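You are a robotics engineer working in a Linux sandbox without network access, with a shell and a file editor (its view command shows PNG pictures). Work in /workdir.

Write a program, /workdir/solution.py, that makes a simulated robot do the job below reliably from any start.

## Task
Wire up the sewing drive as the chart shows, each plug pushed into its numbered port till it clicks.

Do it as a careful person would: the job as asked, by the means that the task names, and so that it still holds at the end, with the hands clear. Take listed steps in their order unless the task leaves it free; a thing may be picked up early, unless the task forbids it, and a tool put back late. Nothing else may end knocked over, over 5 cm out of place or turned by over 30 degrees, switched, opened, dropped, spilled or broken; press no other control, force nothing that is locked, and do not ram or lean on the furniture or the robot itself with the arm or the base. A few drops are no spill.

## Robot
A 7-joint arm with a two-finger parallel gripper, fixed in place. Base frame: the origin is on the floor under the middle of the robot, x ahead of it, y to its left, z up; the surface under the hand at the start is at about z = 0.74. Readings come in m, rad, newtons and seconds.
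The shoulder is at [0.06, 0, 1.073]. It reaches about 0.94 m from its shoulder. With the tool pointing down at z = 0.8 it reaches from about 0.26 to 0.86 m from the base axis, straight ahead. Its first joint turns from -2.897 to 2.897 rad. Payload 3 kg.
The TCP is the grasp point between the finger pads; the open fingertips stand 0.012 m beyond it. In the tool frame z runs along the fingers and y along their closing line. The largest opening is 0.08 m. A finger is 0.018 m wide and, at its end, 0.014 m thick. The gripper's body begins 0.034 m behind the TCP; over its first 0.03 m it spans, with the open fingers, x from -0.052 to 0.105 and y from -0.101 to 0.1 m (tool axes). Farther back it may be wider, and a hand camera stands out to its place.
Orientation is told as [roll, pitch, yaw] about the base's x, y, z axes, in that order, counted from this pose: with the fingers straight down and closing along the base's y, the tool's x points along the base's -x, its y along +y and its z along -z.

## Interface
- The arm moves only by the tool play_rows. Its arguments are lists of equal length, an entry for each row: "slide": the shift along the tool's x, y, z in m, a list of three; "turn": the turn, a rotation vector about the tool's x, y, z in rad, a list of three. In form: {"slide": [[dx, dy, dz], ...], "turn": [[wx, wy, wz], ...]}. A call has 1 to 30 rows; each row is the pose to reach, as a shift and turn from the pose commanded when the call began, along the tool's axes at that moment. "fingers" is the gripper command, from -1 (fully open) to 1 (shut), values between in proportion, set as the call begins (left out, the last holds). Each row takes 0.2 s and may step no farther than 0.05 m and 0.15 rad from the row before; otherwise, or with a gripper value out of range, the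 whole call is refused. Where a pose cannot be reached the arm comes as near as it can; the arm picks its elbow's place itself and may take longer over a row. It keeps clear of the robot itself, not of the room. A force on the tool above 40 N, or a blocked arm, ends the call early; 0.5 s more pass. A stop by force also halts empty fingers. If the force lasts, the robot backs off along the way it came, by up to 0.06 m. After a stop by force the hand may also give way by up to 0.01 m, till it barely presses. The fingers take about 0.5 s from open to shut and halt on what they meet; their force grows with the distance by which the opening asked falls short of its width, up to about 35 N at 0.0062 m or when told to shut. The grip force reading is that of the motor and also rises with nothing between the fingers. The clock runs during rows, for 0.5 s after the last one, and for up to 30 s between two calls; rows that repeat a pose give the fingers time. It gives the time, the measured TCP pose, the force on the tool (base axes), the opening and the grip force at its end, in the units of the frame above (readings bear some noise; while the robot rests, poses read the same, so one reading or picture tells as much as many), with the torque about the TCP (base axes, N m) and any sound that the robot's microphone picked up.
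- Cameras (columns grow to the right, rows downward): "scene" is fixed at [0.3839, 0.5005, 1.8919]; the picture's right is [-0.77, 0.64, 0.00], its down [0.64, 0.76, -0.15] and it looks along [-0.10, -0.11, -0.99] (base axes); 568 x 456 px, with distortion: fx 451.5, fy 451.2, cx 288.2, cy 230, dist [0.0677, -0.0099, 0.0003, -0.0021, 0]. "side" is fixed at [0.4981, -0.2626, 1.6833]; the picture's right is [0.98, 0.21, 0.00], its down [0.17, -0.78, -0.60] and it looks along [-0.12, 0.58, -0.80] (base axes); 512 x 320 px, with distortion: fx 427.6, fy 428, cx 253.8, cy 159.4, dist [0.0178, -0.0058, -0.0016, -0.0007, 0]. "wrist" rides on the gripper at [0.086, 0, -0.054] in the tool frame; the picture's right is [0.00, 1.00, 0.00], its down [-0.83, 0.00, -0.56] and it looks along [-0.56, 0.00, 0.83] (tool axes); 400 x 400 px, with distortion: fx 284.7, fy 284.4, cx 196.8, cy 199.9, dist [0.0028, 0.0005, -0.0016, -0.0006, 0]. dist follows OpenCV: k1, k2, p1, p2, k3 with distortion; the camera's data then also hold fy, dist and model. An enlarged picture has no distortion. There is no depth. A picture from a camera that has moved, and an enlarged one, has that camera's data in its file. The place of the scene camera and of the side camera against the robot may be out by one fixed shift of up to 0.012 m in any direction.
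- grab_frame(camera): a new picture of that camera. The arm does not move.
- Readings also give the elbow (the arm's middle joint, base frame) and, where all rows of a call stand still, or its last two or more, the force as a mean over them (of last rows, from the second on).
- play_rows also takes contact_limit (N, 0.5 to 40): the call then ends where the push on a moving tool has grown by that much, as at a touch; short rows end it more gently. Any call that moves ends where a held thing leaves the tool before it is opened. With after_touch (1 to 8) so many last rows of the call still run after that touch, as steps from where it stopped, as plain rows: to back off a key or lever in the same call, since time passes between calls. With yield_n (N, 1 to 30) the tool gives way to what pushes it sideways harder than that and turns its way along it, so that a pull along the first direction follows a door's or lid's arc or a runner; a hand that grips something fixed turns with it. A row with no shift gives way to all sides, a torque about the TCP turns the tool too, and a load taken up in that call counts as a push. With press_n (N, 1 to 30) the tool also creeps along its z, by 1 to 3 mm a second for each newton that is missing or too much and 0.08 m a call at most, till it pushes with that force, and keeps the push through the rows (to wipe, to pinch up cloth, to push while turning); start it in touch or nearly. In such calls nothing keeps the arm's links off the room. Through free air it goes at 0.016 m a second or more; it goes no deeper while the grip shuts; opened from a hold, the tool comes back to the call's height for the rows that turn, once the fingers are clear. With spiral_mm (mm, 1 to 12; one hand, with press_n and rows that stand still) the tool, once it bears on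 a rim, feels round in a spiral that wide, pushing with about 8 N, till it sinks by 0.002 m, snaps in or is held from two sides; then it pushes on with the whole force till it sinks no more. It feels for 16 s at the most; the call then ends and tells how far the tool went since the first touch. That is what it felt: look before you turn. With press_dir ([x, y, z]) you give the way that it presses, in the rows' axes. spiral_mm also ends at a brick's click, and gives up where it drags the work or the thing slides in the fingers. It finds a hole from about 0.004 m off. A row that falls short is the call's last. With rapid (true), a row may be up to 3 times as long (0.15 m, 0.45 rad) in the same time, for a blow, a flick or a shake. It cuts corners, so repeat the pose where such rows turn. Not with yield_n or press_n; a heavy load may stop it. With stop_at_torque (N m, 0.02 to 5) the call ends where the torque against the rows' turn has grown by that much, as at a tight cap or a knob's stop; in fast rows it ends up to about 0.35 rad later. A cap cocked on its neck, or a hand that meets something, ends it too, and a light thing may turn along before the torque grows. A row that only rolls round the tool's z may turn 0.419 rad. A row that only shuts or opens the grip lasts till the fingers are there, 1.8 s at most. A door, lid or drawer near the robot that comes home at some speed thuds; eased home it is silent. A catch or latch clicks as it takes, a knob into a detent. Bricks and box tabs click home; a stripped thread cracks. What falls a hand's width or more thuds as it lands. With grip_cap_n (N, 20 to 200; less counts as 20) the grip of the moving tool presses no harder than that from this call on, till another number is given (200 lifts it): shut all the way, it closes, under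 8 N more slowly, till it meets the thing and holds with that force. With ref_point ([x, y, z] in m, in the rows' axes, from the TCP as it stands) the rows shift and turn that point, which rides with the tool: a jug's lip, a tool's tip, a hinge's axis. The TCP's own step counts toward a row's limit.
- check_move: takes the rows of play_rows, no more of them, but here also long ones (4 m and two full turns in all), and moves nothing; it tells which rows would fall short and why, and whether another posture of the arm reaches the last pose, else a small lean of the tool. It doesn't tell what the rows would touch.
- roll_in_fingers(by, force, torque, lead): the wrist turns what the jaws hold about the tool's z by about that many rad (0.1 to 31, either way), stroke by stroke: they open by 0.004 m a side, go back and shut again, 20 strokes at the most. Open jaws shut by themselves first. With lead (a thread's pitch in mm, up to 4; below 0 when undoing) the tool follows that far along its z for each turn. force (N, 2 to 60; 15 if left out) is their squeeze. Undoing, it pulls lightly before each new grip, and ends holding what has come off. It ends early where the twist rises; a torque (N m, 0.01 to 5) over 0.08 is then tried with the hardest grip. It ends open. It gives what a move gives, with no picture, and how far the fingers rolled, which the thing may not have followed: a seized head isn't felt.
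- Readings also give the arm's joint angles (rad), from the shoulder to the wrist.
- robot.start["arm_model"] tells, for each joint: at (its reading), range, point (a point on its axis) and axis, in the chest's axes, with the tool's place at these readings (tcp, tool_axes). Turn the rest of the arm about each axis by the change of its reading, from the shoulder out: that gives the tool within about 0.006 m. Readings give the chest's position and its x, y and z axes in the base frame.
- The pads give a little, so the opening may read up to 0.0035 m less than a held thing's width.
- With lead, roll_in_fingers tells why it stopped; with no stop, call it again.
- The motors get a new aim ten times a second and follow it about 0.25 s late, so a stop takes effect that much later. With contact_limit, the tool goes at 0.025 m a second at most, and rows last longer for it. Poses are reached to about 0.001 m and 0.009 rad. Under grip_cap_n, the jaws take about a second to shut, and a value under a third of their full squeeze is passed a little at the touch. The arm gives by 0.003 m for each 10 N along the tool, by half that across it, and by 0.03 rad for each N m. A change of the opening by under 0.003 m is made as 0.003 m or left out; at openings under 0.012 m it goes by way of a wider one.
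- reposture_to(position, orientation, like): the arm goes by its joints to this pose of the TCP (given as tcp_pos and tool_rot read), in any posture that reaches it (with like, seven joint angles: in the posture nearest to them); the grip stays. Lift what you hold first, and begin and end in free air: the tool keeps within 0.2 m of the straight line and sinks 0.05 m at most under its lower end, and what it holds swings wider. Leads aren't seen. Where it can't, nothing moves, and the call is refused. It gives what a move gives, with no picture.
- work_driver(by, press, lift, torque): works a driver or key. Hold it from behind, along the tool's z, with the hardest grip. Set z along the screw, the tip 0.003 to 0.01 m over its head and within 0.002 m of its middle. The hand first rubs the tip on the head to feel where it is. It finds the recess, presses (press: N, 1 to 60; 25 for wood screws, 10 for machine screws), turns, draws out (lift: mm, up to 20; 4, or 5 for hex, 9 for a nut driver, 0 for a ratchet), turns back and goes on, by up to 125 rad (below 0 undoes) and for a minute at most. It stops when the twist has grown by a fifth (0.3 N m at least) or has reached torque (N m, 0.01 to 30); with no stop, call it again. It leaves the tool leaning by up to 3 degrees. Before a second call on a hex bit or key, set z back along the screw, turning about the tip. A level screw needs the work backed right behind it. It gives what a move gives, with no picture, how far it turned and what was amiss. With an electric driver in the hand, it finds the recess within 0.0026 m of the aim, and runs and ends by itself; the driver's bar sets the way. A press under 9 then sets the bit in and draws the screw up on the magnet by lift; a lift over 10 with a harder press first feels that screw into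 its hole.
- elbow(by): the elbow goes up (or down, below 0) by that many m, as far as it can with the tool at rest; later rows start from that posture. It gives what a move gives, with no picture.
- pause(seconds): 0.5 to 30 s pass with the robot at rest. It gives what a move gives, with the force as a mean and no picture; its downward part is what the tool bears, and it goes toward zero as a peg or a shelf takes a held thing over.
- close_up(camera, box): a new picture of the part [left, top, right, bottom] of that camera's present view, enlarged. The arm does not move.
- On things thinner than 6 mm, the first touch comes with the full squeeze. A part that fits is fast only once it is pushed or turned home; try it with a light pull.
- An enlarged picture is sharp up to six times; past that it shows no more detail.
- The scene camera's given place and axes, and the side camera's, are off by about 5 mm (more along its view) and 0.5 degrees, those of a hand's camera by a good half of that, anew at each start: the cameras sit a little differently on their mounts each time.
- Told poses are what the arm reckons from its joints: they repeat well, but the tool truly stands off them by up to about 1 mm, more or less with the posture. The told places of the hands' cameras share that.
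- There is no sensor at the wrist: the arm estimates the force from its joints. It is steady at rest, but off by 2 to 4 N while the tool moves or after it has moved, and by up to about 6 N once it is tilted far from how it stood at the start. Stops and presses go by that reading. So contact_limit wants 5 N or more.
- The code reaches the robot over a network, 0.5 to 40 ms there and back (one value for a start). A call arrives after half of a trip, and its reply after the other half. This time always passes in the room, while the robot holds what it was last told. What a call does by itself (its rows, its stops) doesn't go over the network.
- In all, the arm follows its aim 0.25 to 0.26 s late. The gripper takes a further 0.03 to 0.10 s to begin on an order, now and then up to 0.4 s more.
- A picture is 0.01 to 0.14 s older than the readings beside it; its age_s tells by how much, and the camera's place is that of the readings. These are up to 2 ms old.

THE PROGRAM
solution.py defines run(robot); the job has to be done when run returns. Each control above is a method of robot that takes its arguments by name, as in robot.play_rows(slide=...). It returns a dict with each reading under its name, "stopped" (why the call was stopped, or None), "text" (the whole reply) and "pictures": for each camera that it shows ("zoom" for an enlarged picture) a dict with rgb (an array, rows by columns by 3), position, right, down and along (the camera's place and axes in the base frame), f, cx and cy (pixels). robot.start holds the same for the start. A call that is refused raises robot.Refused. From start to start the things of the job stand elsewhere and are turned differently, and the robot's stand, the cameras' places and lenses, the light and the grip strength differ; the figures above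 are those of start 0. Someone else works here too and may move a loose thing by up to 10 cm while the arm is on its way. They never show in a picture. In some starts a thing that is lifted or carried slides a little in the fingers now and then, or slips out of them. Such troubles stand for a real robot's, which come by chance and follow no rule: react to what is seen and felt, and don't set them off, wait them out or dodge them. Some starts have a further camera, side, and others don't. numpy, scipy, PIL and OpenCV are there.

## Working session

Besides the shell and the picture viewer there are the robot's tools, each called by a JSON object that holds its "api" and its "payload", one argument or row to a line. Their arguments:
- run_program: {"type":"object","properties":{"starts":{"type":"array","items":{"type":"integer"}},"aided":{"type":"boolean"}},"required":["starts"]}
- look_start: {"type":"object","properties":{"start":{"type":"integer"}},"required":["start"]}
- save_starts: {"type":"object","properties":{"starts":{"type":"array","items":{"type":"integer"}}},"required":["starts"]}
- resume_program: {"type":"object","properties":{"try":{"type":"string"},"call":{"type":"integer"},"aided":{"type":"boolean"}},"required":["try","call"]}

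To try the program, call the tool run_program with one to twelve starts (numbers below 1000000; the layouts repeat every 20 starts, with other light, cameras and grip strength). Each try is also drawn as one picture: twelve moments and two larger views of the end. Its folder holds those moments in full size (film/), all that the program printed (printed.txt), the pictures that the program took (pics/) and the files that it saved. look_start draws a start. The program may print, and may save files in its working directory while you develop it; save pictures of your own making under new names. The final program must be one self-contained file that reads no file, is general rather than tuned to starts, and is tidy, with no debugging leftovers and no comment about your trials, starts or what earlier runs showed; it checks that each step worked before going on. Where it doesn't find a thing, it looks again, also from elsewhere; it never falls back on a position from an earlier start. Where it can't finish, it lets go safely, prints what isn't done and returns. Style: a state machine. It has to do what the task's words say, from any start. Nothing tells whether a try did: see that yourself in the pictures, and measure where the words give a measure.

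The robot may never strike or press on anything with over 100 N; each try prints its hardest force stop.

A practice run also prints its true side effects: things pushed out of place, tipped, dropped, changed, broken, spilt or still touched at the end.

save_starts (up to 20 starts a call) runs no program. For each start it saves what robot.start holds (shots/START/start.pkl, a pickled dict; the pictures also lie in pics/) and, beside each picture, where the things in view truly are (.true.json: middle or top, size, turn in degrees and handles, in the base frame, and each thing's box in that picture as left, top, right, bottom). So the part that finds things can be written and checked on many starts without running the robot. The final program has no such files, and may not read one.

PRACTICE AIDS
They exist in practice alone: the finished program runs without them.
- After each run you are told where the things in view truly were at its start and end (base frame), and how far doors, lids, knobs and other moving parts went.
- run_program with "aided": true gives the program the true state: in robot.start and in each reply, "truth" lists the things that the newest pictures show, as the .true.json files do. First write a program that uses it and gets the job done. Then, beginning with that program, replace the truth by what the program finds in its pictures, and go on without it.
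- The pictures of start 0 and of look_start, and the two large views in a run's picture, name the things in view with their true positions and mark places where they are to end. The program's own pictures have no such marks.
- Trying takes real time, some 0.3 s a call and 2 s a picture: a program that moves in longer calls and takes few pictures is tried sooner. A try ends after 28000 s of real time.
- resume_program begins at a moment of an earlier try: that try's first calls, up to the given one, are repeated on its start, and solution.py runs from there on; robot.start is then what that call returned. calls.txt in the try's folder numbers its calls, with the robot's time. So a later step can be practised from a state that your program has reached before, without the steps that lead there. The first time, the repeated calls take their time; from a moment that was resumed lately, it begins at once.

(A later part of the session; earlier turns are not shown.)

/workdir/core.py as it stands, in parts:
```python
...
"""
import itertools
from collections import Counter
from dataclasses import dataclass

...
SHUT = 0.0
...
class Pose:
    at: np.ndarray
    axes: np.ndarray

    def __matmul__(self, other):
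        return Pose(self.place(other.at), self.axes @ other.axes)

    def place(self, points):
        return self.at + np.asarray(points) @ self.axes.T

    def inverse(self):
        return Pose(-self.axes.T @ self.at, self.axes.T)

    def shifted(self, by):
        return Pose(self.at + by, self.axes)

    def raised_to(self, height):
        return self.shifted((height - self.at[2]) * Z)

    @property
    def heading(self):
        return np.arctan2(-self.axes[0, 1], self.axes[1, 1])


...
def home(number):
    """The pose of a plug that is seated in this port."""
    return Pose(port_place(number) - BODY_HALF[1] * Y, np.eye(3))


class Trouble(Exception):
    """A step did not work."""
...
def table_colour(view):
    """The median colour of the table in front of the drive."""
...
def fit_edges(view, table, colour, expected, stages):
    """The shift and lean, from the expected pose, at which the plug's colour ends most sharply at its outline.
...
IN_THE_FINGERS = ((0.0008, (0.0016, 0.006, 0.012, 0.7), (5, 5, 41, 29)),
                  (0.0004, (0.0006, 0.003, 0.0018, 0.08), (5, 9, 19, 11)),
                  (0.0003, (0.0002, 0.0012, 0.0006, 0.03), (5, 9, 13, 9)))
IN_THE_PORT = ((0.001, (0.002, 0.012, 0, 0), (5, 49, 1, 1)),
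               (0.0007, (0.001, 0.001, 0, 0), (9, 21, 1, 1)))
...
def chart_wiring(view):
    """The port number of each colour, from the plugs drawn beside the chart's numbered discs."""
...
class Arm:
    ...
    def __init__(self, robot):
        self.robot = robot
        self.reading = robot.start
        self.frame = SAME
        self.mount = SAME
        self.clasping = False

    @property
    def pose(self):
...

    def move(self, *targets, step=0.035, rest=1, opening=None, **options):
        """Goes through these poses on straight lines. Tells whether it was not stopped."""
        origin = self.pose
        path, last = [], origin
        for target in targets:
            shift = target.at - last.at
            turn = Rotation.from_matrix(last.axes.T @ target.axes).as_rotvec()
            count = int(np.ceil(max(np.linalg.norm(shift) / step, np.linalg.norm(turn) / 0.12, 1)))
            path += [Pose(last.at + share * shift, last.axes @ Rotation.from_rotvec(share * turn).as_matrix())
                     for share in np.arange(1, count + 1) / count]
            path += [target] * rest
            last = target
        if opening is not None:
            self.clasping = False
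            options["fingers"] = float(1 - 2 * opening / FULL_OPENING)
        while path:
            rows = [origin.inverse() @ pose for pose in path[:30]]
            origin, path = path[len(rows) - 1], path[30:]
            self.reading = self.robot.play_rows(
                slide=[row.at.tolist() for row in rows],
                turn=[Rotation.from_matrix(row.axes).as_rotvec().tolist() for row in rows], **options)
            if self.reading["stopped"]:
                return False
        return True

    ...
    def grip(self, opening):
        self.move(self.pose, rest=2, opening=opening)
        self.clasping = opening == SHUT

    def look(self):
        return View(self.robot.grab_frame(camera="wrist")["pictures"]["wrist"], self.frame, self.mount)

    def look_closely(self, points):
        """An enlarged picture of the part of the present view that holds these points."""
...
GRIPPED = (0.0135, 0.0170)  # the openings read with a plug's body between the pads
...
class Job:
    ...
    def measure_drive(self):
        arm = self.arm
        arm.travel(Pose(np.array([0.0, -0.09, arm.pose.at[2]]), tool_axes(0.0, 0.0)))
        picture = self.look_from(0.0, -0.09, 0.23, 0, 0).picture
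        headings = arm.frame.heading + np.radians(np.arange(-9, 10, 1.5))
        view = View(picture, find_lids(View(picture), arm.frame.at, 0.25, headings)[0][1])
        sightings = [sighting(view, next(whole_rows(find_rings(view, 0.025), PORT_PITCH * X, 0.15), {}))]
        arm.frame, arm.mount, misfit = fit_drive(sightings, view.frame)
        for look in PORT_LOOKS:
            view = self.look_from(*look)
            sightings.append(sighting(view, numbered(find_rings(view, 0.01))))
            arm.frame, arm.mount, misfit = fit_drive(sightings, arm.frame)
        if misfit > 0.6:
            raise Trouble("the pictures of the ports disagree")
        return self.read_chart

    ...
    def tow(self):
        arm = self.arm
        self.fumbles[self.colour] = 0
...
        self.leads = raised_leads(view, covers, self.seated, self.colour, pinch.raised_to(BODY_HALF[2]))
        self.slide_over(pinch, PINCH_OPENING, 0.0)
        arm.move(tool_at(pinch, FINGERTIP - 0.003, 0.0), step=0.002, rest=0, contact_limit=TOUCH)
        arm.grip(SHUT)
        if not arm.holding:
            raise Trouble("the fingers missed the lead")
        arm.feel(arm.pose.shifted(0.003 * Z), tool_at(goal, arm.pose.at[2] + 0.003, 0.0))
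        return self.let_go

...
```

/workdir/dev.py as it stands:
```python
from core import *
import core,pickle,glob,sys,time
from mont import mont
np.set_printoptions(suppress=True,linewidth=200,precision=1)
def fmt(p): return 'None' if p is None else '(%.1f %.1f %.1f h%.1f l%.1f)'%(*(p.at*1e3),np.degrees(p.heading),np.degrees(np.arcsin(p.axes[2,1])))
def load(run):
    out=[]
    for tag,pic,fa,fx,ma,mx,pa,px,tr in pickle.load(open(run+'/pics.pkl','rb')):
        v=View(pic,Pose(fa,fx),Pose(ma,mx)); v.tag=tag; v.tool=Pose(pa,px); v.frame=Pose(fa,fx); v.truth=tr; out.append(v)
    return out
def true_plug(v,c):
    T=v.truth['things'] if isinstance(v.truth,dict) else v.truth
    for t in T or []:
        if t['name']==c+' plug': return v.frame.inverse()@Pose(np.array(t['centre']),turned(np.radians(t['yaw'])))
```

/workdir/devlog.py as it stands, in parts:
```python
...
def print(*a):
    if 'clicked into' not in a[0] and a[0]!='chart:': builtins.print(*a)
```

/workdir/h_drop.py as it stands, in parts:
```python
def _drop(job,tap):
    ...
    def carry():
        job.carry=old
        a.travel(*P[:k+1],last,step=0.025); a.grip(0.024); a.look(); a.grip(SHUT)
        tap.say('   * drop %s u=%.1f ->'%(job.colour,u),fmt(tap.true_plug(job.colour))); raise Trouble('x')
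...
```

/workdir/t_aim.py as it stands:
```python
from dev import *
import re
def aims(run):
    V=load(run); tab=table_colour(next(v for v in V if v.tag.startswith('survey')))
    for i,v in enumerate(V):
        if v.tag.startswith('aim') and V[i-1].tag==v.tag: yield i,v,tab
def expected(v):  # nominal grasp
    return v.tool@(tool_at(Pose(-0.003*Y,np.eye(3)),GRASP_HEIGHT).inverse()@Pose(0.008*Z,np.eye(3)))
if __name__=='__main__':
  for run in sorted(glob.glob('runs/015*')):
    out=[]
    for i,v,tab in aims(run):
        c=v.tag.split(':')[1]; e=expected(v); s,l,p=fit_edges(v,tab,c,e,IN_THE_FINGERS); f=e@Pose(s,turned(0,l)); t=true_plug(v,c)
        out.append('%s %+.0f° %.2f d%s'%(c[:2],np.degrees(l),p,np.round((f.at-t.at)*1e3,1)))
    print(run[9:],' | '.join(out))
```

View /workdir/v/a.png

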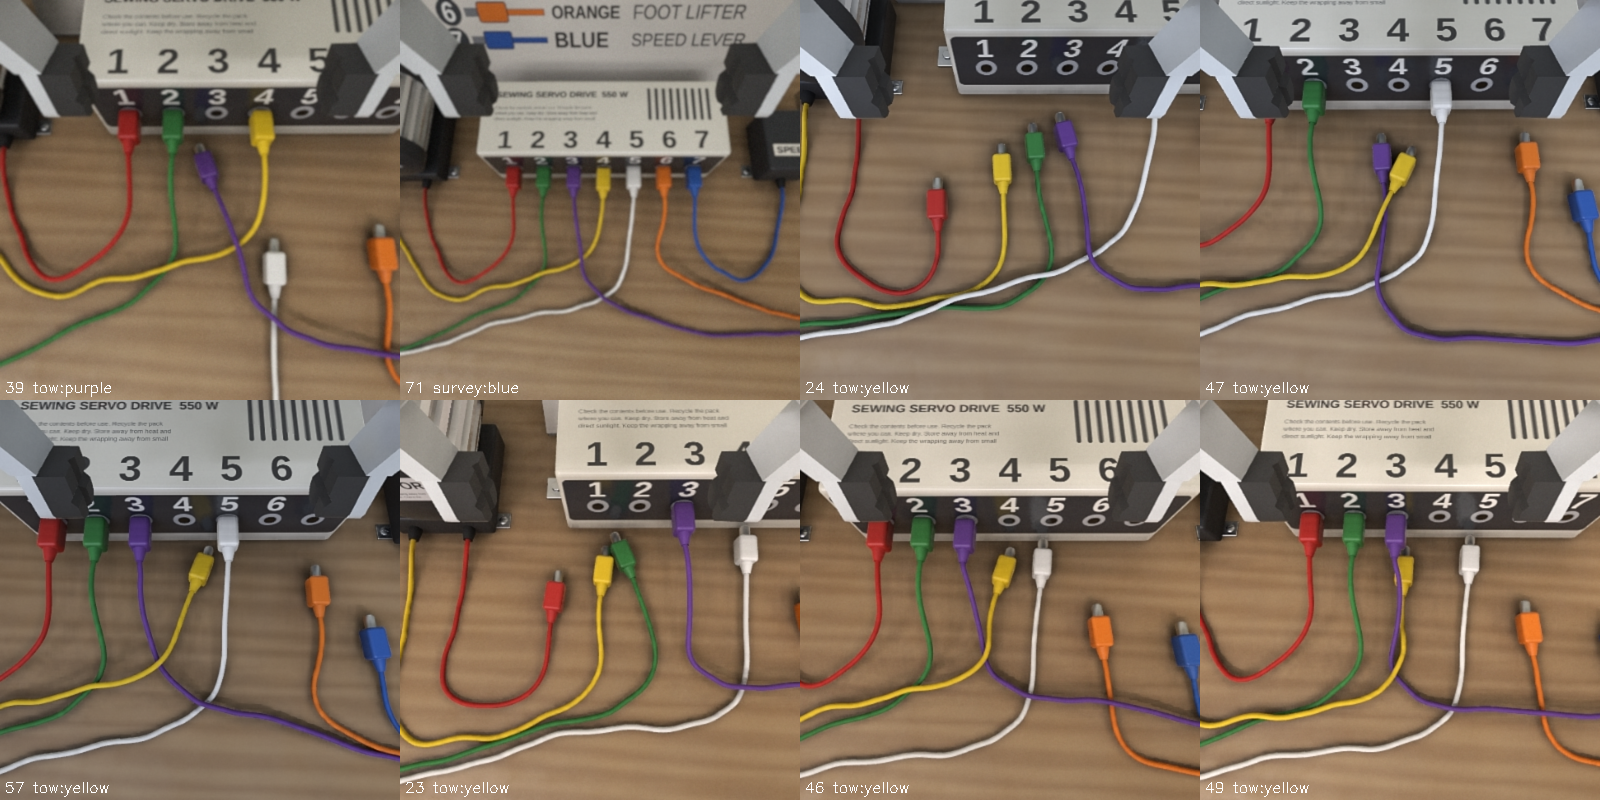

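```bash
cd /workdir && cat > t_marg.py <<'E'
from t_aim import *
import core
from collections import defaultdict
runs=sorted(sum((glob.glob('runs/'+a+'*') for a in sys.argv[1:]),[]))
W=dict(red=1,green=2,purple=3,yellow=4,white=5,orange=6,blue=7)
orig=core.linear_sum_assignment; M=[]
def spy(m):
    r,c=orig(m); best=m[r,c].sum(); alt=[]
    for i in range(7):
        mm=m.copy(); mm[r[i],c[i]]=9; a,b=orig(mm); alt.append(mm[a,b].sum()-best)
    M.append((m[r,c].max(),min(alt))); return r,c
core.linear_sum_assignment=spy
L=defaultdict(list); G=defaultdict(list); n=0
for run in runs:
    V=load(run)
    ch=[v for v in V if v.tag.startswith('read_chart')]
    if len(ch)!=1 or chart_wiring(ch[0])!=W: print('chart',run,len(ch))
    tab=table_colour(next(v for v in V if v.tag.startswith('survey')))
    for i,v in enumerate(V):
        if v.tag.startswith('aim') and V[i-1].tag==v.tag and v.tool.at[2]>0.056:
            c=v.tag.split(':')[1]; e=expected(v); s,l,p=fit_edges(v,tab,c,e,IN_THE_FINGERS); L[c].append((np.degrees(l),p))
    I=[v for v in V if v.tag.startswith('inspect')][-2:]
    g={c:-1e3*fit_edges(I[0 if k<=4 else 1],tab,c,home(k),IN_THE_PORT)[0][1] for c,k in W.items()}
    u=min(np.median([*g.values(),1]),2)
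    for c in g: G[c].append(g[c]-u)
M=np.array(M); np.set_printoptions(precision=2); print('chart worst miss',M[:,0].max().round(2),'least margin',M[:,1].min().round(2),len(M))
for c in W:
    a=np.array(L[c]); print(c,'lean',np.percentile(a[:,0],[0,10,50,90,100]),'plain',np.percentile(a[:,1],[0,50]),'gap-usual',np.percentile(G[c],[0,50,100]))
E
python3 t_marg.py 015 017 018 021
```

```text
chart worst miss 0.16 least margin 0.79 23
red lean [-1.4  -0.91  0.49  2.82  3.29] plain [0.7  0.74] gap-usual [-1.2   0.    0.55]
green lean [-0.43  0.17  1.29  2.31  3.29] plain [0.73 0.76] gap-usual [-0.8  -0.3   0.35]
purple lean [-5.9  -1.74  0.43  2.44  2.86] plain [0.71 0.77] gap-usual [-0.9  -0.05  0.5 ]
yellow lean [-3.47 -3.06  0.56  3.32  4.76] plain [0.67 0.73] gap-usual [-0.8  -0.15  1.35]
white lean [-1.52 -1.03 -0.11  1.56  2.58] plain [0.78 0.85] gap-usual [0.  0.7 2.5]
orange lean [-1.35 -0.4   1.35  4.23  5.07] plain [0.66 0.71] gap-usual [-1.  -0.3  1.6]
blue lean [-2.49 -2.24  0.43  6.06 10.8 ] plain [0.76 0.79] gap-usual [-0.9   0.15  2.  ]
```

```bash
cd /workdir && python3 - <<'E'
p='src/70_arm.py'; s=open(p).read()
a=s.index("    @property\n    def clicked"); b=s.index("    def move(")
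s=s[:a]+s[b:]
s=s.replace("        self.clasping = False\n\n","        self.clasping = False       # the fingers were last told to close on something\n        self.clicked = False        # a click was heard since they were\n\n",1)
s=s.replace("""            if self.reading["stopped"]:
                return False
""","""            self.clicked |= bool(re.search("^heard.*(snap|click)", self.reading["text"], re.MULTILINE))
            if self.reading["stopped"]:
                return False
""")
s=s.replace("""        self.move(self.pose, rest=2, opening=opening)
        self.clasping = opening == SHUT
""","""        self.move(self.pose, rest=2, opening=opening)

    def clasp(self):
        self.clicked = False
        self.grip(SHUT)
        self.clasping = True
""")
open(p,'w').write(s)
p='src/10_head.py'; s=open(p).read()
s=s.replace("import itertools\n","import itertools\nimport re\n")
open(p,'w').write(s)
p='src/80_job.py'; s=open(p).read()
s=s.replace("arm.grip(SHUT)","arm.clasp()")
s=s.replace("""        arm = self.arm
        expected = arm.pose @ self.held
""","""        arm = self.arm
        if arm.opening < GRIPPED[0]:
            raise Trouble("the plug has slipped out of the fingers")
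        expected = arm.pose @ self.held
""")
open(p,'w').write(s)
E
sed -i 's/a.grip(SHUT)/a.clasp()/; s/        job.carry=old/        job.carry=old; job.way_out=[]/' h_drop.py
./build.sh; python3 - <<'E'
import ast,re,collections
s=open('core.py').read(); t=ast.parse(s)
names=collections.Counter(re.findall(r'[A-Za-z_]\w*',s))
defs=set()
for n in ast.walk(t):
    if isinstance(n,(ast.FunctionDef,ast.ClassDef)): defs.add(n.name)
    if isinstance(n,ast.Name) and isinstance(n.ctx,ast.Store): defs.add(n.id)
    if isinstance(n,ast.Attribute) and isinstance(n.ctx,ast.Store): defs.add(n.attr)
    if isinstance(n,ast.arg): defs.add(n.arg)
print([d for d in defs if names[d]<2]); print([(i+1,len(l)) for i,l in enumerate(s.splitlines()) if len(l)>120])
E
cat src/80_job.py
```

```text
['wrapped', '__matmul__']
[]


# ---------------------------------------------------------------- the job

# Where the tool stands to look: x, y, z, and its heading and lean in degrees.
PORT_LOOKS = ((0.04, -0.06, 0.16, 40, 0), (-0.04, -0.06, 0.16, -40, 0), (0.0, -0.07, 0.12, 0, 25))
CHART_LOOKS = ((0.0, -0.02, 0.31, 0, 30), (-0.08, -0.05, 0.31, 0, 30), (0.08, -0.05, 0.31, 0, 30),
               (0.0, -0.1, 0.33, 0, 30))
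# Where the camera stands to look down: x, y, z.
SURVEYS = ((0.0, -0.12, 0.36), (-0.13, -0.09, 0.26), (0.13, -0.09, 0.26), (0.0, -0.16, 0.26))
WORKING_AREA = (0.25, 0.14)  # half its width and depth, about such a spot

GRIPPED = (0.0135, 0.0170)  # the openings read with a plug's body between the pads
STANDOFF = 0.018            # before its seat, where a plug is aimed
ABOVE_RING = 0.011          # over its seat, where a held plug shows against the drive's black face
PUSH = 30.0
SNAG = 12.0
MOST_PICKS = 10
MOST_RESEATS = 3
MOST_TROUBLES = 40


class Job:
    """A state machine: each state is a method that returns the next one, or raises Trouble.

    find_drive > measure_drive > read_chart > survey > study > grasp > carry > aim > insert > let_go > survey
    > ... > inspect > finish. By the way: tow (a plug that can't be taken where it lies), put_down (one that
    has slid in the fingers), reseat (one that is in its port but not home) and recover (after any trouble).
    """

    def __init__(self, robot):
        self.robot = robot
        self.arm = Arm(robot)
        self.outlooks = [name for name in ("scene", "side") if name in robot.start["pictures"]] + [0, 45, 0, -45]
        self.table = None           # its colour
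        self.wiring = {}            # port numbers by colour
        self.loose = {}             # poses on the table by colour
        self.seated = {}            # port numbers of the plugs that are in their ports
        self.latched = set()        # colours whose click was heard
        self.picks, self.fumbles, self.reseats = Counter(), Counter(), Counter()
        self.troubles = 0
        self.colour = None          # of the plug being worked on
        self.plug = None            # its pose when last seen
        self.neighbours = []        # the poses of the loose plugs near it
        self.leads = None           # points on the raised leads near it
        self.way_out = []           # the places by which the fingers came in between those leads
        self.held = None            # its pose in the tool's frame, while it is carried
        self.taken_at = None        # the tool's pose from which it was lifted

    def run(self):
        state = self.find_drive
        while state:
            try:
                state = state()
            except (Trouble, self.robot.Refused) as trouble:
                print(f"{state.__name__} {self.colour or ''}: {str(trouble).split(';')[0]}")
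                self.troubles += 1
                state = self.recover if self.troubles <= MOST_TROUBLES + 1 else self.report

    # -- finding out

    def find_drive(self):
        outlook = self.outlooks.pop(0)
        if isinstance(outlook, str):
            picture = self.robot.start["pictures"][outlook]
        else:
            x, y, _ = self.robot.start["tcp_pos"]
            self.arm.frame = Pose(NOMINAL_TABLE * Z, turned(np.arctan2(-x, y) + np.radians(outlook)))
            picture = self.look_from(0.0, 0.45, 0.38, 0, 0).picture
        score, frame = find_lids(View(picture), (0.0, 0.0), 1.0, np.radians(np.arange(0, 360, 5)))[0]
        if score < 0.52:
            raise Trouble("the drive is not in view")
        self.arm.frame = frame
        return self.measure_drive

    def measure_drive(self):
        arm = self.arm
        arm.travel(Pose(np.array([0.0, -0.09, arm.pose.at[2]]), tool_axes(0.0, 0.0)))
        picture = self.look_from(0.0, -0.09, 0.23, 0, 0).picture
        headings = arm.frame.heading + np.radians(np.arange(-9, 10, 1.5))
        view = View(picture, find_lids(View(picture), arm.frame.at, 0.25, headings)[0][1])
        sightings = [sighting(view, next(whole_rows(find_rings(view, 0.025), PORT_PITCH * X, 0.15), {}))]
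        arm.frame, arm.mount, misfit = fit_drive(sightings, view.frame)
        for look in PORT_LOOKS:
            view = self.look_from(*look)
            sightings.append(sighting(view, numbered(find_rings(view, 0.01))))
            arm.frame, arm.mount, misfit = fit_drive(sightings, arm.frame)
        if misfit > 0.6:
            raise Trouble("the pictures of the ports disagree")
        return self.read_chart

    def read_chart(self):
        for look in CHART_LOOKS:
            self.wiring = chart_wiring(self.look_from(*look))
            if self.wiring:
                print("chart:", ", ".join(f"{number} {colour}" for colour, number in self.wiring.items()))
                return self.survey
        raise Trouble("the chart can't be read")

    def survey(self):
        """Finds every plug, in its port or on the table, and chooses the next."""
        self.loose, self.seated = {}, {}
        missing = dict(self.wiring)
        sights = []
        for x, y, height in SURVEYS:
            view, covers = self.look_down(x, y, height)
            sights.append((view, covers))
            for colour, number in missing.items():
                shows_in_port = in_port(view, covers, colour, number)
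                if not (shows_in_port and colour in self.latched) and (
                        plug := find_loose(view, covers, colour, view.camera.at, *WORKING_AREA)):
                    self.loose[colour] = plug
                    self.latched.discard(colour)
                elif shows_in_port:
                    self.seated[colour] = number
            missing = {colour: number for colour, number in missing.items() if colour not in self.loose | self.seated}
            if not missing:
                break
        for colour in missing.keys() - self.latched:
            score, guess = spot_loose(*sights[0], colour, SURVEYS[0], *WORKING_AREA)
            if score > 0.2:
                self.loose[colour] = guess
        order = [colour for colour in best_order(self.loose, self.wiring) if self.picks[colour] < MOST_PICKS]
        if not order or any(self.reseats[colour] < MOST_RESEATS for colour in self.seated.keys() - self.latched):
            return self.inspect
        self.colour = order[0]
        self.picks[self.colour] += 1
        return self.study

    def study(self):
        """Looks closely at the chosen plug and at what is near it, and decides how to take it."""
        last_seen = self.loose.pop(self.colour)
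        for aside in (0.0, 0.05, -0.05):
            x, y, _ = last_seen.at + aside * X
            view, covers = self.look_down(x, y, 0.21 + 0.01 * self.picks[self.colour])
            if seen := find_loose(view, covers, self.colour, last_seen.at, 0.11, 0.11):
                break
        self.plug = seen or last_seen
        self.neighbours = [find_loose(view, covers, colour, other.at, 0.035, 0.035) or other
                           for colour, other in self.loose.items() if np.linalg.norm(other.at - self.plug.at) < 0.09]
        self.leads = raised_leads(view, covers, self.seated, self.colour, self.plug)
        room, fingers, _ = choose_grasp(self.plug, self.neighbours)
        within_reach = room >= 0 and clears_drive(fingers) and abs(fingers.heading) < 0.8
        return self.grasp if seen and within_reach and self.fumbles[self.colour] < 2 else self.tow

    # -- plugging in

    def tow(self):
        arm = self.arm
        self.fumbles[self.colour] = 0
        view, covers = self.look_down(self.plug.at[0], self.plug.at[1] - 0.09, 0.25)
        pinch, goal = choose_tow(view, covers, self.colour, self.plug, self.neighbours)
        self.leads = raised_leads(view, covers, self.seated, self.colour, pinch.raised_to(BODY_HALF[2]))
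        self.slide_over(pinch, PINCH_OPENING, 0.0)
        arm.move(tool_at(pinch, FINGERTIP - 0.003, 0.0), step=0.002, rest=0, contact_limit=TOUCH)
        arm.clasp()
        if not arm.holding:
            raise Trouble("the fingers missed the lead")
        arm.feel(arm.pose.shifted(0.003 * Z), tool_at(goal, arm.pose.at[2] + 0.003, 0.0))
        return self.let_go

    def grasp(self):
        arm = self.arm
        self.fumbles[self.colour] += 1
        _, fingers, opening = choose_grasp(self.plug, self.neighbours)
        self.slide_over(fingers, opening, GRASP_LEAN)
        arm.move(tool_at(fingers, GRASP_HEIGHT), step=0.005, rest=0, contact_limit=TOUCH)
        if arm.pose.at[2] > GRASP_HEIGHT + 0.003:
            raise Trouble("a finger came down on something")
        self.close_on(Pose(fingers.at + fingers.axes[:, 1] * fingers.inverse().place(self.plug.at)[1], fingers.axes),
                      tool_at(fingers, arm.pose.at[2]))
        self.fumbles[self.colour] = 0
        self.taken_at = tool_at(fingers, GRASP_HEIGHT)
        if room_for(self.plug @ Pose(0.006 * Y, np.eye(3)), self.leads, BODY_HALF[0], 0.02) < 0:
            self.taken_at = self.taken_at.shifted(-0.026 * fingers.axes[:, 1])
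            arm.travel(self.taken_at.shifted(0.002 * Z), step=0.008)
        return self.carry

    def carry(self):
        ready = self.tool_before_seat(STANDOFF + 0.003).shifted(ABOVE_RING * Z)
        way = self.taken_at.raised_to(CARRY_HEIGHT), ready.shifted(-0.006 * Y).raised_to(CARRY_HEIGHT)
        self.way_out = []
        may_snag = room_for(self.plug, self.leads, 0.025, 0.03) < 0
        self.arm.travel(*way, step=0.025, **({"contact_limit": SNAG} if may_snag else {}))
        self.arm.travel(ready, step=0.01)
        return self.aim

    def aim(self):
        """Sees how the plug sits in the fingers by now, and lines it up with its port."""
        arm = self.arm
        if arm.opening < GRIPPED[0]:
            raise Trouble("the plug has slipped out of the fingers")
        expected = arm.pose @ self.held
        view = arm.look_closely(expected.place(rounded_box(np.array([0.018, 0.024, 0.018]))))
        shift, lean, plainness = fit_edges(view, self.table, self.colour, expected, IN_THE_FINGERS)
        if plainness > 0.5 and abs(lean) < 0.17 and abs(shift[2]) < 0.005 and -0.003 < shift[1] < 0.006:
            self.held = self.held @ Pose(shift, turned(0.0, lean))
        elif plainness > 0.5 or self.picks[self.colour] < 3:
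            raise Trouble("the plug has slid in the fingers")
        ready = self.tool_before_seat(STANDOFF)
        arm.travel(ready, step=0.005)
        arm.settle(ready)
        return self.insert

    def insert(self):
        arm = self.arm
        arm.move(self.tool_before_seat(-0.004), step=0.001, rest=2, contact_limit=22.0)
        if not arm.clicked and arm.holding:
            arm.move(arm.pose, rest=5, press_n=PUSH, spiral_mm=4.0, press_dir=(arm.pose.axes.T @ Y).tolist())
        if arm.clicked:
            self.latched.add(self.colour)
            print(f"the {self.colour} plug clicked into port {self.wiring[self.colour]}")
        elif (self.tool_before_seat(0.0).at - arm.pose.at)[1] > PIN_LENGTH / 2:
            raise Trouble("the pin did not go in")
        return self.let_go

    def let_go(self):
        """Frees the hand. It leaves by the way it came, so that leads which it pushed aside go slack."""
        arm = self.arm
        if arm.clasping:
            arm.move(arm.pose.shifted(0.0002 * arm.force))
            arm.grip(max(arm.opening + 0.006, PINCH_OPENING))
        if self.way_out:
            way = [Pose(at, arm.pose.axes).raised_to(max(arm.pose.at[2], SWEEP_HEIGHT))
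                   for at in (arm.pose.at, *self.way_out)]
            arm.move(*way, way[-1].raised_to(CLEAR_HEIGHT), step=0.005, rest=0, contact_limit=SNAG)
        arm.move(arm.pose.raised_to(max(arm.pose.at[2], CLEAR_HEIGHT)), step=0.015)
        self.held, self.way_out = None, []
        return self.survey if self.troubles <= MOST_TROUBLES else self.finish

    # -- checking and putting right

    def inspect(self):
        """Measures how far each plug stands out of its port."""
        gaps = {}
        for side in (-1, 1):
            view, _ = self.look_down(0.05 * side, -0.06, 0.22)
            for colour, number in self.seated.items():
                if colour not in gaps and side * port_place(number)[0] >= 0:
                    gaps[colour] = -fit_edges(view, self.table, colour, home(number), IN_THE_PORT)[0][1]
        usual = min(np.median([*gaps.values(), 0.001]), 0.002)
        for colour, gap in gaps.items():
            if gap > usual + 0.0025 or colour not in self.latched:
                if self.reseats[colour] < MOST_RESEATS:
                    self.reseats[colour] += 1
                    self.colour, self.plug = colour, home(self.seated[colour]).shifted((usual - gap) * Y)
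                    return self.reseat
                self.latched.discard(colour)
        return self.finish

    def reseat(self):
        arm = self.arm
        tool = tool_at(self.plug.shifted(-0.004 * Y), PORT_HEIGHT - BODY_HALF[2] + GRASP_HEIGHT)
        arm.travel(tool.raised_to(CLEAR_HEIGHT), tool.raised_to(CARRY_HEIGHT), opening=0.0215)
        arm.settle(tool.raised_to(CARRY_HEIGHT))
        arm.feel(tool)
        self.taken_at = tool_at(self.plug.shifted(-0.05 * Y), GRASP_HEIGHT)
        self.close_on(self.plug, arm.pose)
        return self.insert

    def put_down(self):
        arm = self.arm
        back = arm.pose.shifted(min(-0.04 - arm.pose.at[1], 0.0) * Y)
        arm.move(back, step=0.005)
        arm.move(back.raised_to(CARRY_HEIGHT), self.taken_at.raised_to(CARRY_HEIGHT), step=0.025)
        arm.move(self.taken_at, step=0.005, rest=0, contact_limit=TOUCH)
        return self.let_go

    def recover(self):
        if not self.wiring:
            return self.find_drive if self.outlooks else self.report
        return self.put_down if self.held and self.arm.holding else self.let_go

    def finish(self):
        self.arm.move(over(*SURVEYS[0]), opening=FULL_OPENING)
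        return self.report

    def report(self):
        done = self.latched & self.seated.keys()
        if not self.wiring:
            print("not done: nothing is plugged in, as the drive or its chart could not be made out")
        for colour in self.wiring.keys() - done:
            print(f"not done: the {colour} plug is not home in port {self.wiring[colour]}")
        if len(done) == PORTS:
            print("done: all plugs are home in their ports")

    # -- what the states share

    def look_from(self, x, y, z, heading, lean):
        self.arm.travel(Pose(np.array([x, y, z]), tool_axes(np.radians(heading), np.radians(lean))))
        return self.arm.look()

    def look_down(self, x, y, height):
        self.arm.travel(over(x, y, height), opening=FULL_OPENING)
        view = self.arm.look()
        if self.table is None:
            self.table = table_colour(view)
        return view, colour_covers(view.rgb, self.table)

    def slide_over(self, fingers, opening, lean):
        """Brings the shut fingers in low from the side and opens them there, so that no raised lead gets between."""
        arm = self.arm
        entry = way_in(fingers, self.leads)
        arm.travel(tool_at(entry, CLEAR_HEIGHT, lean), tool_at(entry, HOVER_HEIGHT, lean), opening=SHUT)
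        self.way_out = [entry.at]
        arm.feel(tool_at(entry, SWEEP_HEIGHT, lean), tool_at(fingers, SWEEP_HEIGHT, lean))
        self.way_out = [fingers.at, entry.at]
        arm.grip(opening)
        arm.settle(tool_at(fingers, SWEEP_HEIGHT, lean))

    def close_on(self, plug, tool):
        self.arm.clasp()
        if not GRIPPED[0] < self.arm.opening < GRIPPED[1]:
            raise Trouble("the fingers did not close on the plug alone")
        self.held = tool.inverse() @ plug

    def tool_before_seat(self, distance):
        return (home(self.wiring[self.colour]) @ self.held.inverse()).shifted(-distance * Y)


def run(robot):
    Job(robot).run()
```

```bash
cd /workdir && cat build.sh && wc -l src/*.py && cat src/10_head.py src/20_view.py src/30_drive.py
```

```text
#!/bin/bash
cd /workdir; cat src/[0-9]*.py > core.py
  106 src/10_head.py
   84 src/20_view.py
   86 src/30_drive.py
  148 src/40_plug.py
   47 src/45_held.py
   29 src/50_chart.py
  134 src/60_plan.py
  101 src/70_arm.py
  322 src/80_job.py
 1057 total
"""Wires up the sewing drive: reads the chart and pushes each plug into its port till it clicks.

Lengths are in m. Once the drive is found, all places are told in its frame: the origin is on the
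table under the middle port, x runs along the ports from 1 to 7, y into the drive, z up. A heading
is a turn about z, counted from y; a lean tips the fingers, or a plug's pin, forward and up.
"""
import itertools
import re
from collections import Counter
from dataclasses import dataclass

import cv2
import numpy as np
from scipy.optimize import least_squares, linear_sum_assignment
from scipy.spatial.transform import Rotation

X, Y, Z = np.eye(3)

# The drive.
PORTS = 7
PORT_PITCH = 0.035
PORT_HEIGHT = 0.040
RING_RADII = (0.0045, 0.0093)
LID_HEIGHT = 0.080
NOMINAL_TABLE = 0.74

# A plug, about the middle of its body, with the pin along its y.
BODY_HALF = np.array([0.008, 0.012, 0.008])
BODY_ROUNDING = 0.0018
GLOSSY_RIM = 0.00015
PIN_LENGTH = 0.012
PIN_RADIUS = 0.004
SLEEVE_LENGTH = 0.011
SLEEVE_RADII = (0.005, 0.003)
LEAD_RADIUS = 0.002

# Log ratios of red to green and of green to blue, against those of the table.
COLOURS = {
    "red": (0.93, -0.18), "orange": (0.41, 0.60), "yellow": (-0.03, 1.01), "green": (-0.79, 0.28),
    "blue": (-0.63, -0.82), "purple": (0.18, -0.94), "white": (-0.19, -0.26),
}

# The hand.
FULL_OPENING = 0.080
SHUT = 0.0
TOUCH = 7.0
FINGER_THICKNESS = 0.014
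FINGER_WIDTH = 0.018
FINGERTIP = 0.012
CAMERA_IN_TOOL = np.array([0.086, 0.0, -0.054])


def turned(heading, lean=0.0):
    return Rotation.from_euler("xz", [lean, heading]).as_matrix()


def tool_axes(heading, lean):
    """The tool with its fingers down and its camera behind them."""
    return turned(heading, lean) @ np.column_stack([-Y, -X, -Z])


def wrapped(angle):
    return (angle + np.pi) % (2 * np.pi) - np.pi


def port_place(number):
    return np.array([(number - (PORTS + 1) / 2) * PORT_PITCH, 0.0, PORT_HEIGHT])


@dataclass
class Pose:
    at: np.ndarray
    axes: np.ndarray

    def __matmul__(self, other):
        return Pose(self.place(other.at), self.axes @ other.axes)

    def place(self, points):
        return self.at + np.asarray(points) @ self.axes.T

    def inverse(self):
        return Pose(-self.axes.T @ self.at, self.axes.T)

    def shifted(self, by):
        return Pose(self.at + by, self.axes)

    def raised_to(self, height):
        return self.shifted((height - self.at[2]) * Z)

    @property
    def heading(self):
        return np.arctan2(-self.axes[0, 1], self.axes[1, 1])


SAME = Pose(np.zeros(3), np.eye(3))


def home(number):
    """The pose of a plug that is seated in this port."""
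    return Pose(port_place(number) - BODY_HALF[1] * Y, np.eye(3))


class Trouble(Exception):
    """A step did not work."""


# ---------------------------------------------------------------- pictures

class View:
    """A picture with its camera, whose pose is told in some frame."""

    def __init__(self, picture, frame=SAME, mount=SAME):
        self.picture = picture
        self.frame = frame
        self.rgb = picture["rgb"]
        axes = np.column_stack([picture["right"], picture["down"], picture["along"]])
        self.camera = frame.inverse() @ Pose(np.asarray(picture["position"], float), axes) @ mount
        self.focal = np.array([picture["f"], picture.get("fy", picture["f"])])
        self.middle = np.array([picture["cx"], picture["cy"]])
        self.dist = picture.get("dist", np.zeros(5))

    def project(self, points):
        local = (np.asarray(points) - self.camera.at) @ self.camera.axes
        depth = np.maximum(local[..., 2], 1e-4)
        x, y = np.clip(local[..., 0] / depth, -1.5, 1.5), np.clip(local[..., 1] / depth, -1.5, 1.5)
        k1, k2, p1, p2, k3 = self.dist
        r2 = x * x + y * y
        radial = 1 + r2 * (k1 + r2 * (k2 + r2 * k3))
        bent = np.stack([x * radial + 2 * p1 * x * y + p2 * (r2 + 2 * x * x),
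                         y * radial + 2 * p2 * x * y + p1 * (r2 + 2 * y * y)], axis=-1)
        return bent * self.focal + self.middle

    def sample(self, image, points):
        """What an image of this view shows at a grid of points; zero outside of it."""
        pixels = self.project(points).astype(np.float32)
        return cv2.remap(np.asarray(image, np.float32), pixels, None, cv2.INTER_LINEAR)

    def shows(self, points):
        return self.sample(np.ones(self.rgb.shape[:2]), points) > 0.99


def grid(origin, across, down, half_width, half_height, step):
    """Points on a plane, as rows and columns with the origin in the middle."""
    columns, rows = round(half_width / step), round(half_height / step)
    v, u = np.mgrid[-rows:rows + 1, -columns:columns + 1] * step
    return origin + u[..., None] * across + v[..., None] * down


def likeness(image, pattern, noise):
    """Normalised correlation with the pattern centred on each pixel; flat parts score low."""
    pattern = (pattern - pattern.mean()) / pattern.std() / pattern.size
    size = pattern.shape[::-1]
    spread = cv2.blur(image * image, size) - cv2.blur(image, size) ** 2
    return cv2.filter2D(image, -1, pattern) / np.sqrt(np.maximum(spread, 0) + noise ** 2)


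def peak(scores):
    return np.unravel_index(np.argmax(scores), scores.shape)


def ring_pattern(inner, outer, half_width, step):
    radius = np.linalg.norm(grid(np.zeros(3), X, Y, half_width, half_width, step), axis=-1)
    return np.float32(np.clip((outer - radius) / step + 0.5, 0, 1) * np.clip((radius - inner) / step + 0.5, 0, 1))


def find_marks(view, plane, pattern, least):
    """The points on a grid where the picture is at least that much like the pattern."""
    size = len(pattern)
    scores = likeness(view.sample(view.rgb.mean(axis=2), plane), pattern, 3)
    in_view = cv2.erode(view.shows(plane).astype(np.uint8), np.ones(pattern.shape), borderValue=0) > 0
    peaks = (scores == cv2.dilate(scores, np.ones((size // 2 | 1,) * 2))) & (scores > least) & in_view
    ways = plane[0, 1] - plane[0, 0], plane[1, 0] - plane[0, 0]
    marks = []
    for row, column in np.argwhere(peaks):
        lines = scores[row, column - 1:column + 2], scores[row - 1:row + 2, column]
        marks.append(plane[row, column] + sum(way * (a - c) / (2 * min(a - 2 * b + c, -1e-9))
                                              for way, (a, b, c) in zip(ways, lines)))
    return marks


def whole_rows(marks, pitch, slack):
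    """Rows of a mark for each port, evenly spaced by this vector to within that share of it."""
    length = np.linalg.norm(pitch)
    for first, last in itertools.permutations(marks, 2):
        if np.linalg.norm((last - first) / (PORTS - 1) - pitch) < slack * length:
            misses = np.linalg.norm(np.linspace(first, last, PORTS)[:, None] - np.array(marks), axis=-1)
            if misses.min(axis=1).max() < slack * length:
                yield {number + 1: marks[index] for number, index in enumerate(misses.argmin(axis=1))}


# ---------------------------------------------------------------- the drive

LID_MIDDLE = 0.044


def lid_pattern(step):
    """The lid from above, with a margin: port numbers, vent slots and lettering."""
    fine = 0.0005
    columns, rows = 2 * round(0.144 / step) + 1, 2 * round(0.054 / step) + 1
    lid = np.full((round(rows * step / fine), round(columns * step / fine)), 0.45, np.float32)

    def pixel(x, y):
        return round(lid.shape[1] / 2 + x / fine), round(lid.shape[0] / 2 - (y - LID_MIDDLE) / fine)

    cv2.rectangle(lid, pixel(-0.15, 0.088), pixel(0.15, 0.11), 0.75, -1)
    cv2.rectangle(lid, pixel(-0.133, 0.0), pixel(0.133, 0.088), 1.0, -1)
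    for number in range(1, PORTS + 1):
        corner = pixel(port_place(number)[0] - 0.0085, 0.008)
        cv2.putText(lid, str(number), corner, cv2.FONT_HERSHEY_SIMPLEX, 1.7, 0.25, 7)
    for x in 0.050 + 0.0081 * np.arange(9):
        cv2.rectangle(lid, pixel(x - 0.0015, 0.040), pixel(x + 0.0015, 0.079), 0.25, -1)
    cv2.rectangle(lid, pixel(-0.119, 0.068), pixel(0.027, 0.075), 0.65, -1)
    cv2.rectangle(lid, pixel(-0.119, 0.039), pixel(-0.008, 0.057), 0.9, -1)
    return cv2.resize(lid, (columns, rows), interpolation=cv2.INTER_AREA)


def find_lids(view, around, reach, headings):
    """Places that look like the drive's lid, as (score, the drive's frame), the best first."""
    step = 0.003
    middle = np.array([around[0], around[1], NOMINAL_TABLE + LID_HEIGHT])
    pattern = cv2.GaussianBlur(lid_pattern(step), (0, 0), 0.8)
    marks = (pattern - cv2.GaussianBlur(pattern, (0, 0), 3))[5:-5, 6:-6]
    grey = view.rgb.min(axis=2)
    found = []
    for heading in headings:
        axes = turned(heading)
        points = grid(middle, axes[:, 0], -axes[:, 1], reach, reach, step)
        top = cv2.GaussianBlur(view.sample(grey, points), (0, 0), 0.6)
        detail = top - cv2.GaussianBlur(top, (0, 0), 3)
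        scores = (likeness(top, pattern, 8) + likeness(detail, marks, 3)) / 2
        best = peak(scores)
        origin = points[best] - LID_MIDDLE * axes[:, 1] - LID_HEIGHT * Z
        found.append((float(scores[best]), Pose(origin, axes)))
    return sorted(found, key=lambda lid: -lid[0])


def find_rings(view, slack):
    """Middles of the port rings, as points on the drive's supposed face."""
    step = 0.0005
    margin = slack + 0.014
    face = grid(PORT_HEIGHT * Z, X, -Z, port_place(PORTS)[0] + margin, margin, step)
    return find_marks(view, face, ring_pattern(*RING_RADII, 0.013, step), 0.72)


def numbered(rings):
    """The rings that lie where a port is expected, by port number."""
    return {number: ring for number in range(1, PORTS + 1) for ring in rings
            if np.linalg.norm(ring - port_place(number)) < 0.008}


def sighting(view, rings):
    """A picture with the places of the ports found in it, and their pixels."""
    if len(rings) < 3:
        raise Trouble("the ports are not in view")
    return view.picture, np.array([port_place(number) for number in rings]), view.project(list(rings.values()))


def fit_drive(sightings, frame):
    """The drive's frame and the hand camera's mounting error that best explain the sightings.

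    Also gives the misfit in pixels.
    """
    def unpack(values):
        return (frame @ Pose(values[:3], turned(values[3])),
                Pose(values[4:7], Rotation.from_rotvec(values[7:]).as_matrix()))

    def misfit(values):
        misses = [(View(picture, *unpack(values)).project(places) - pixels).ravel() / 0.4
                  for picture, places, pixels in sightings]
        height = frame.at[2] + values[2] - NOMINAL_TABLE
        return np.concatenate(misses + [values[4:7] / 0.003, values[7:] / 0.005, [height / 0.001]])

    fit = least_squares(misfit, np.zeros(10), x_scale=0.001, loss="soft_l1")
    return *unpack(fit.x), 0.4 * np.sqrt(np.mean(fit.fun[:-7] ** 2))
```

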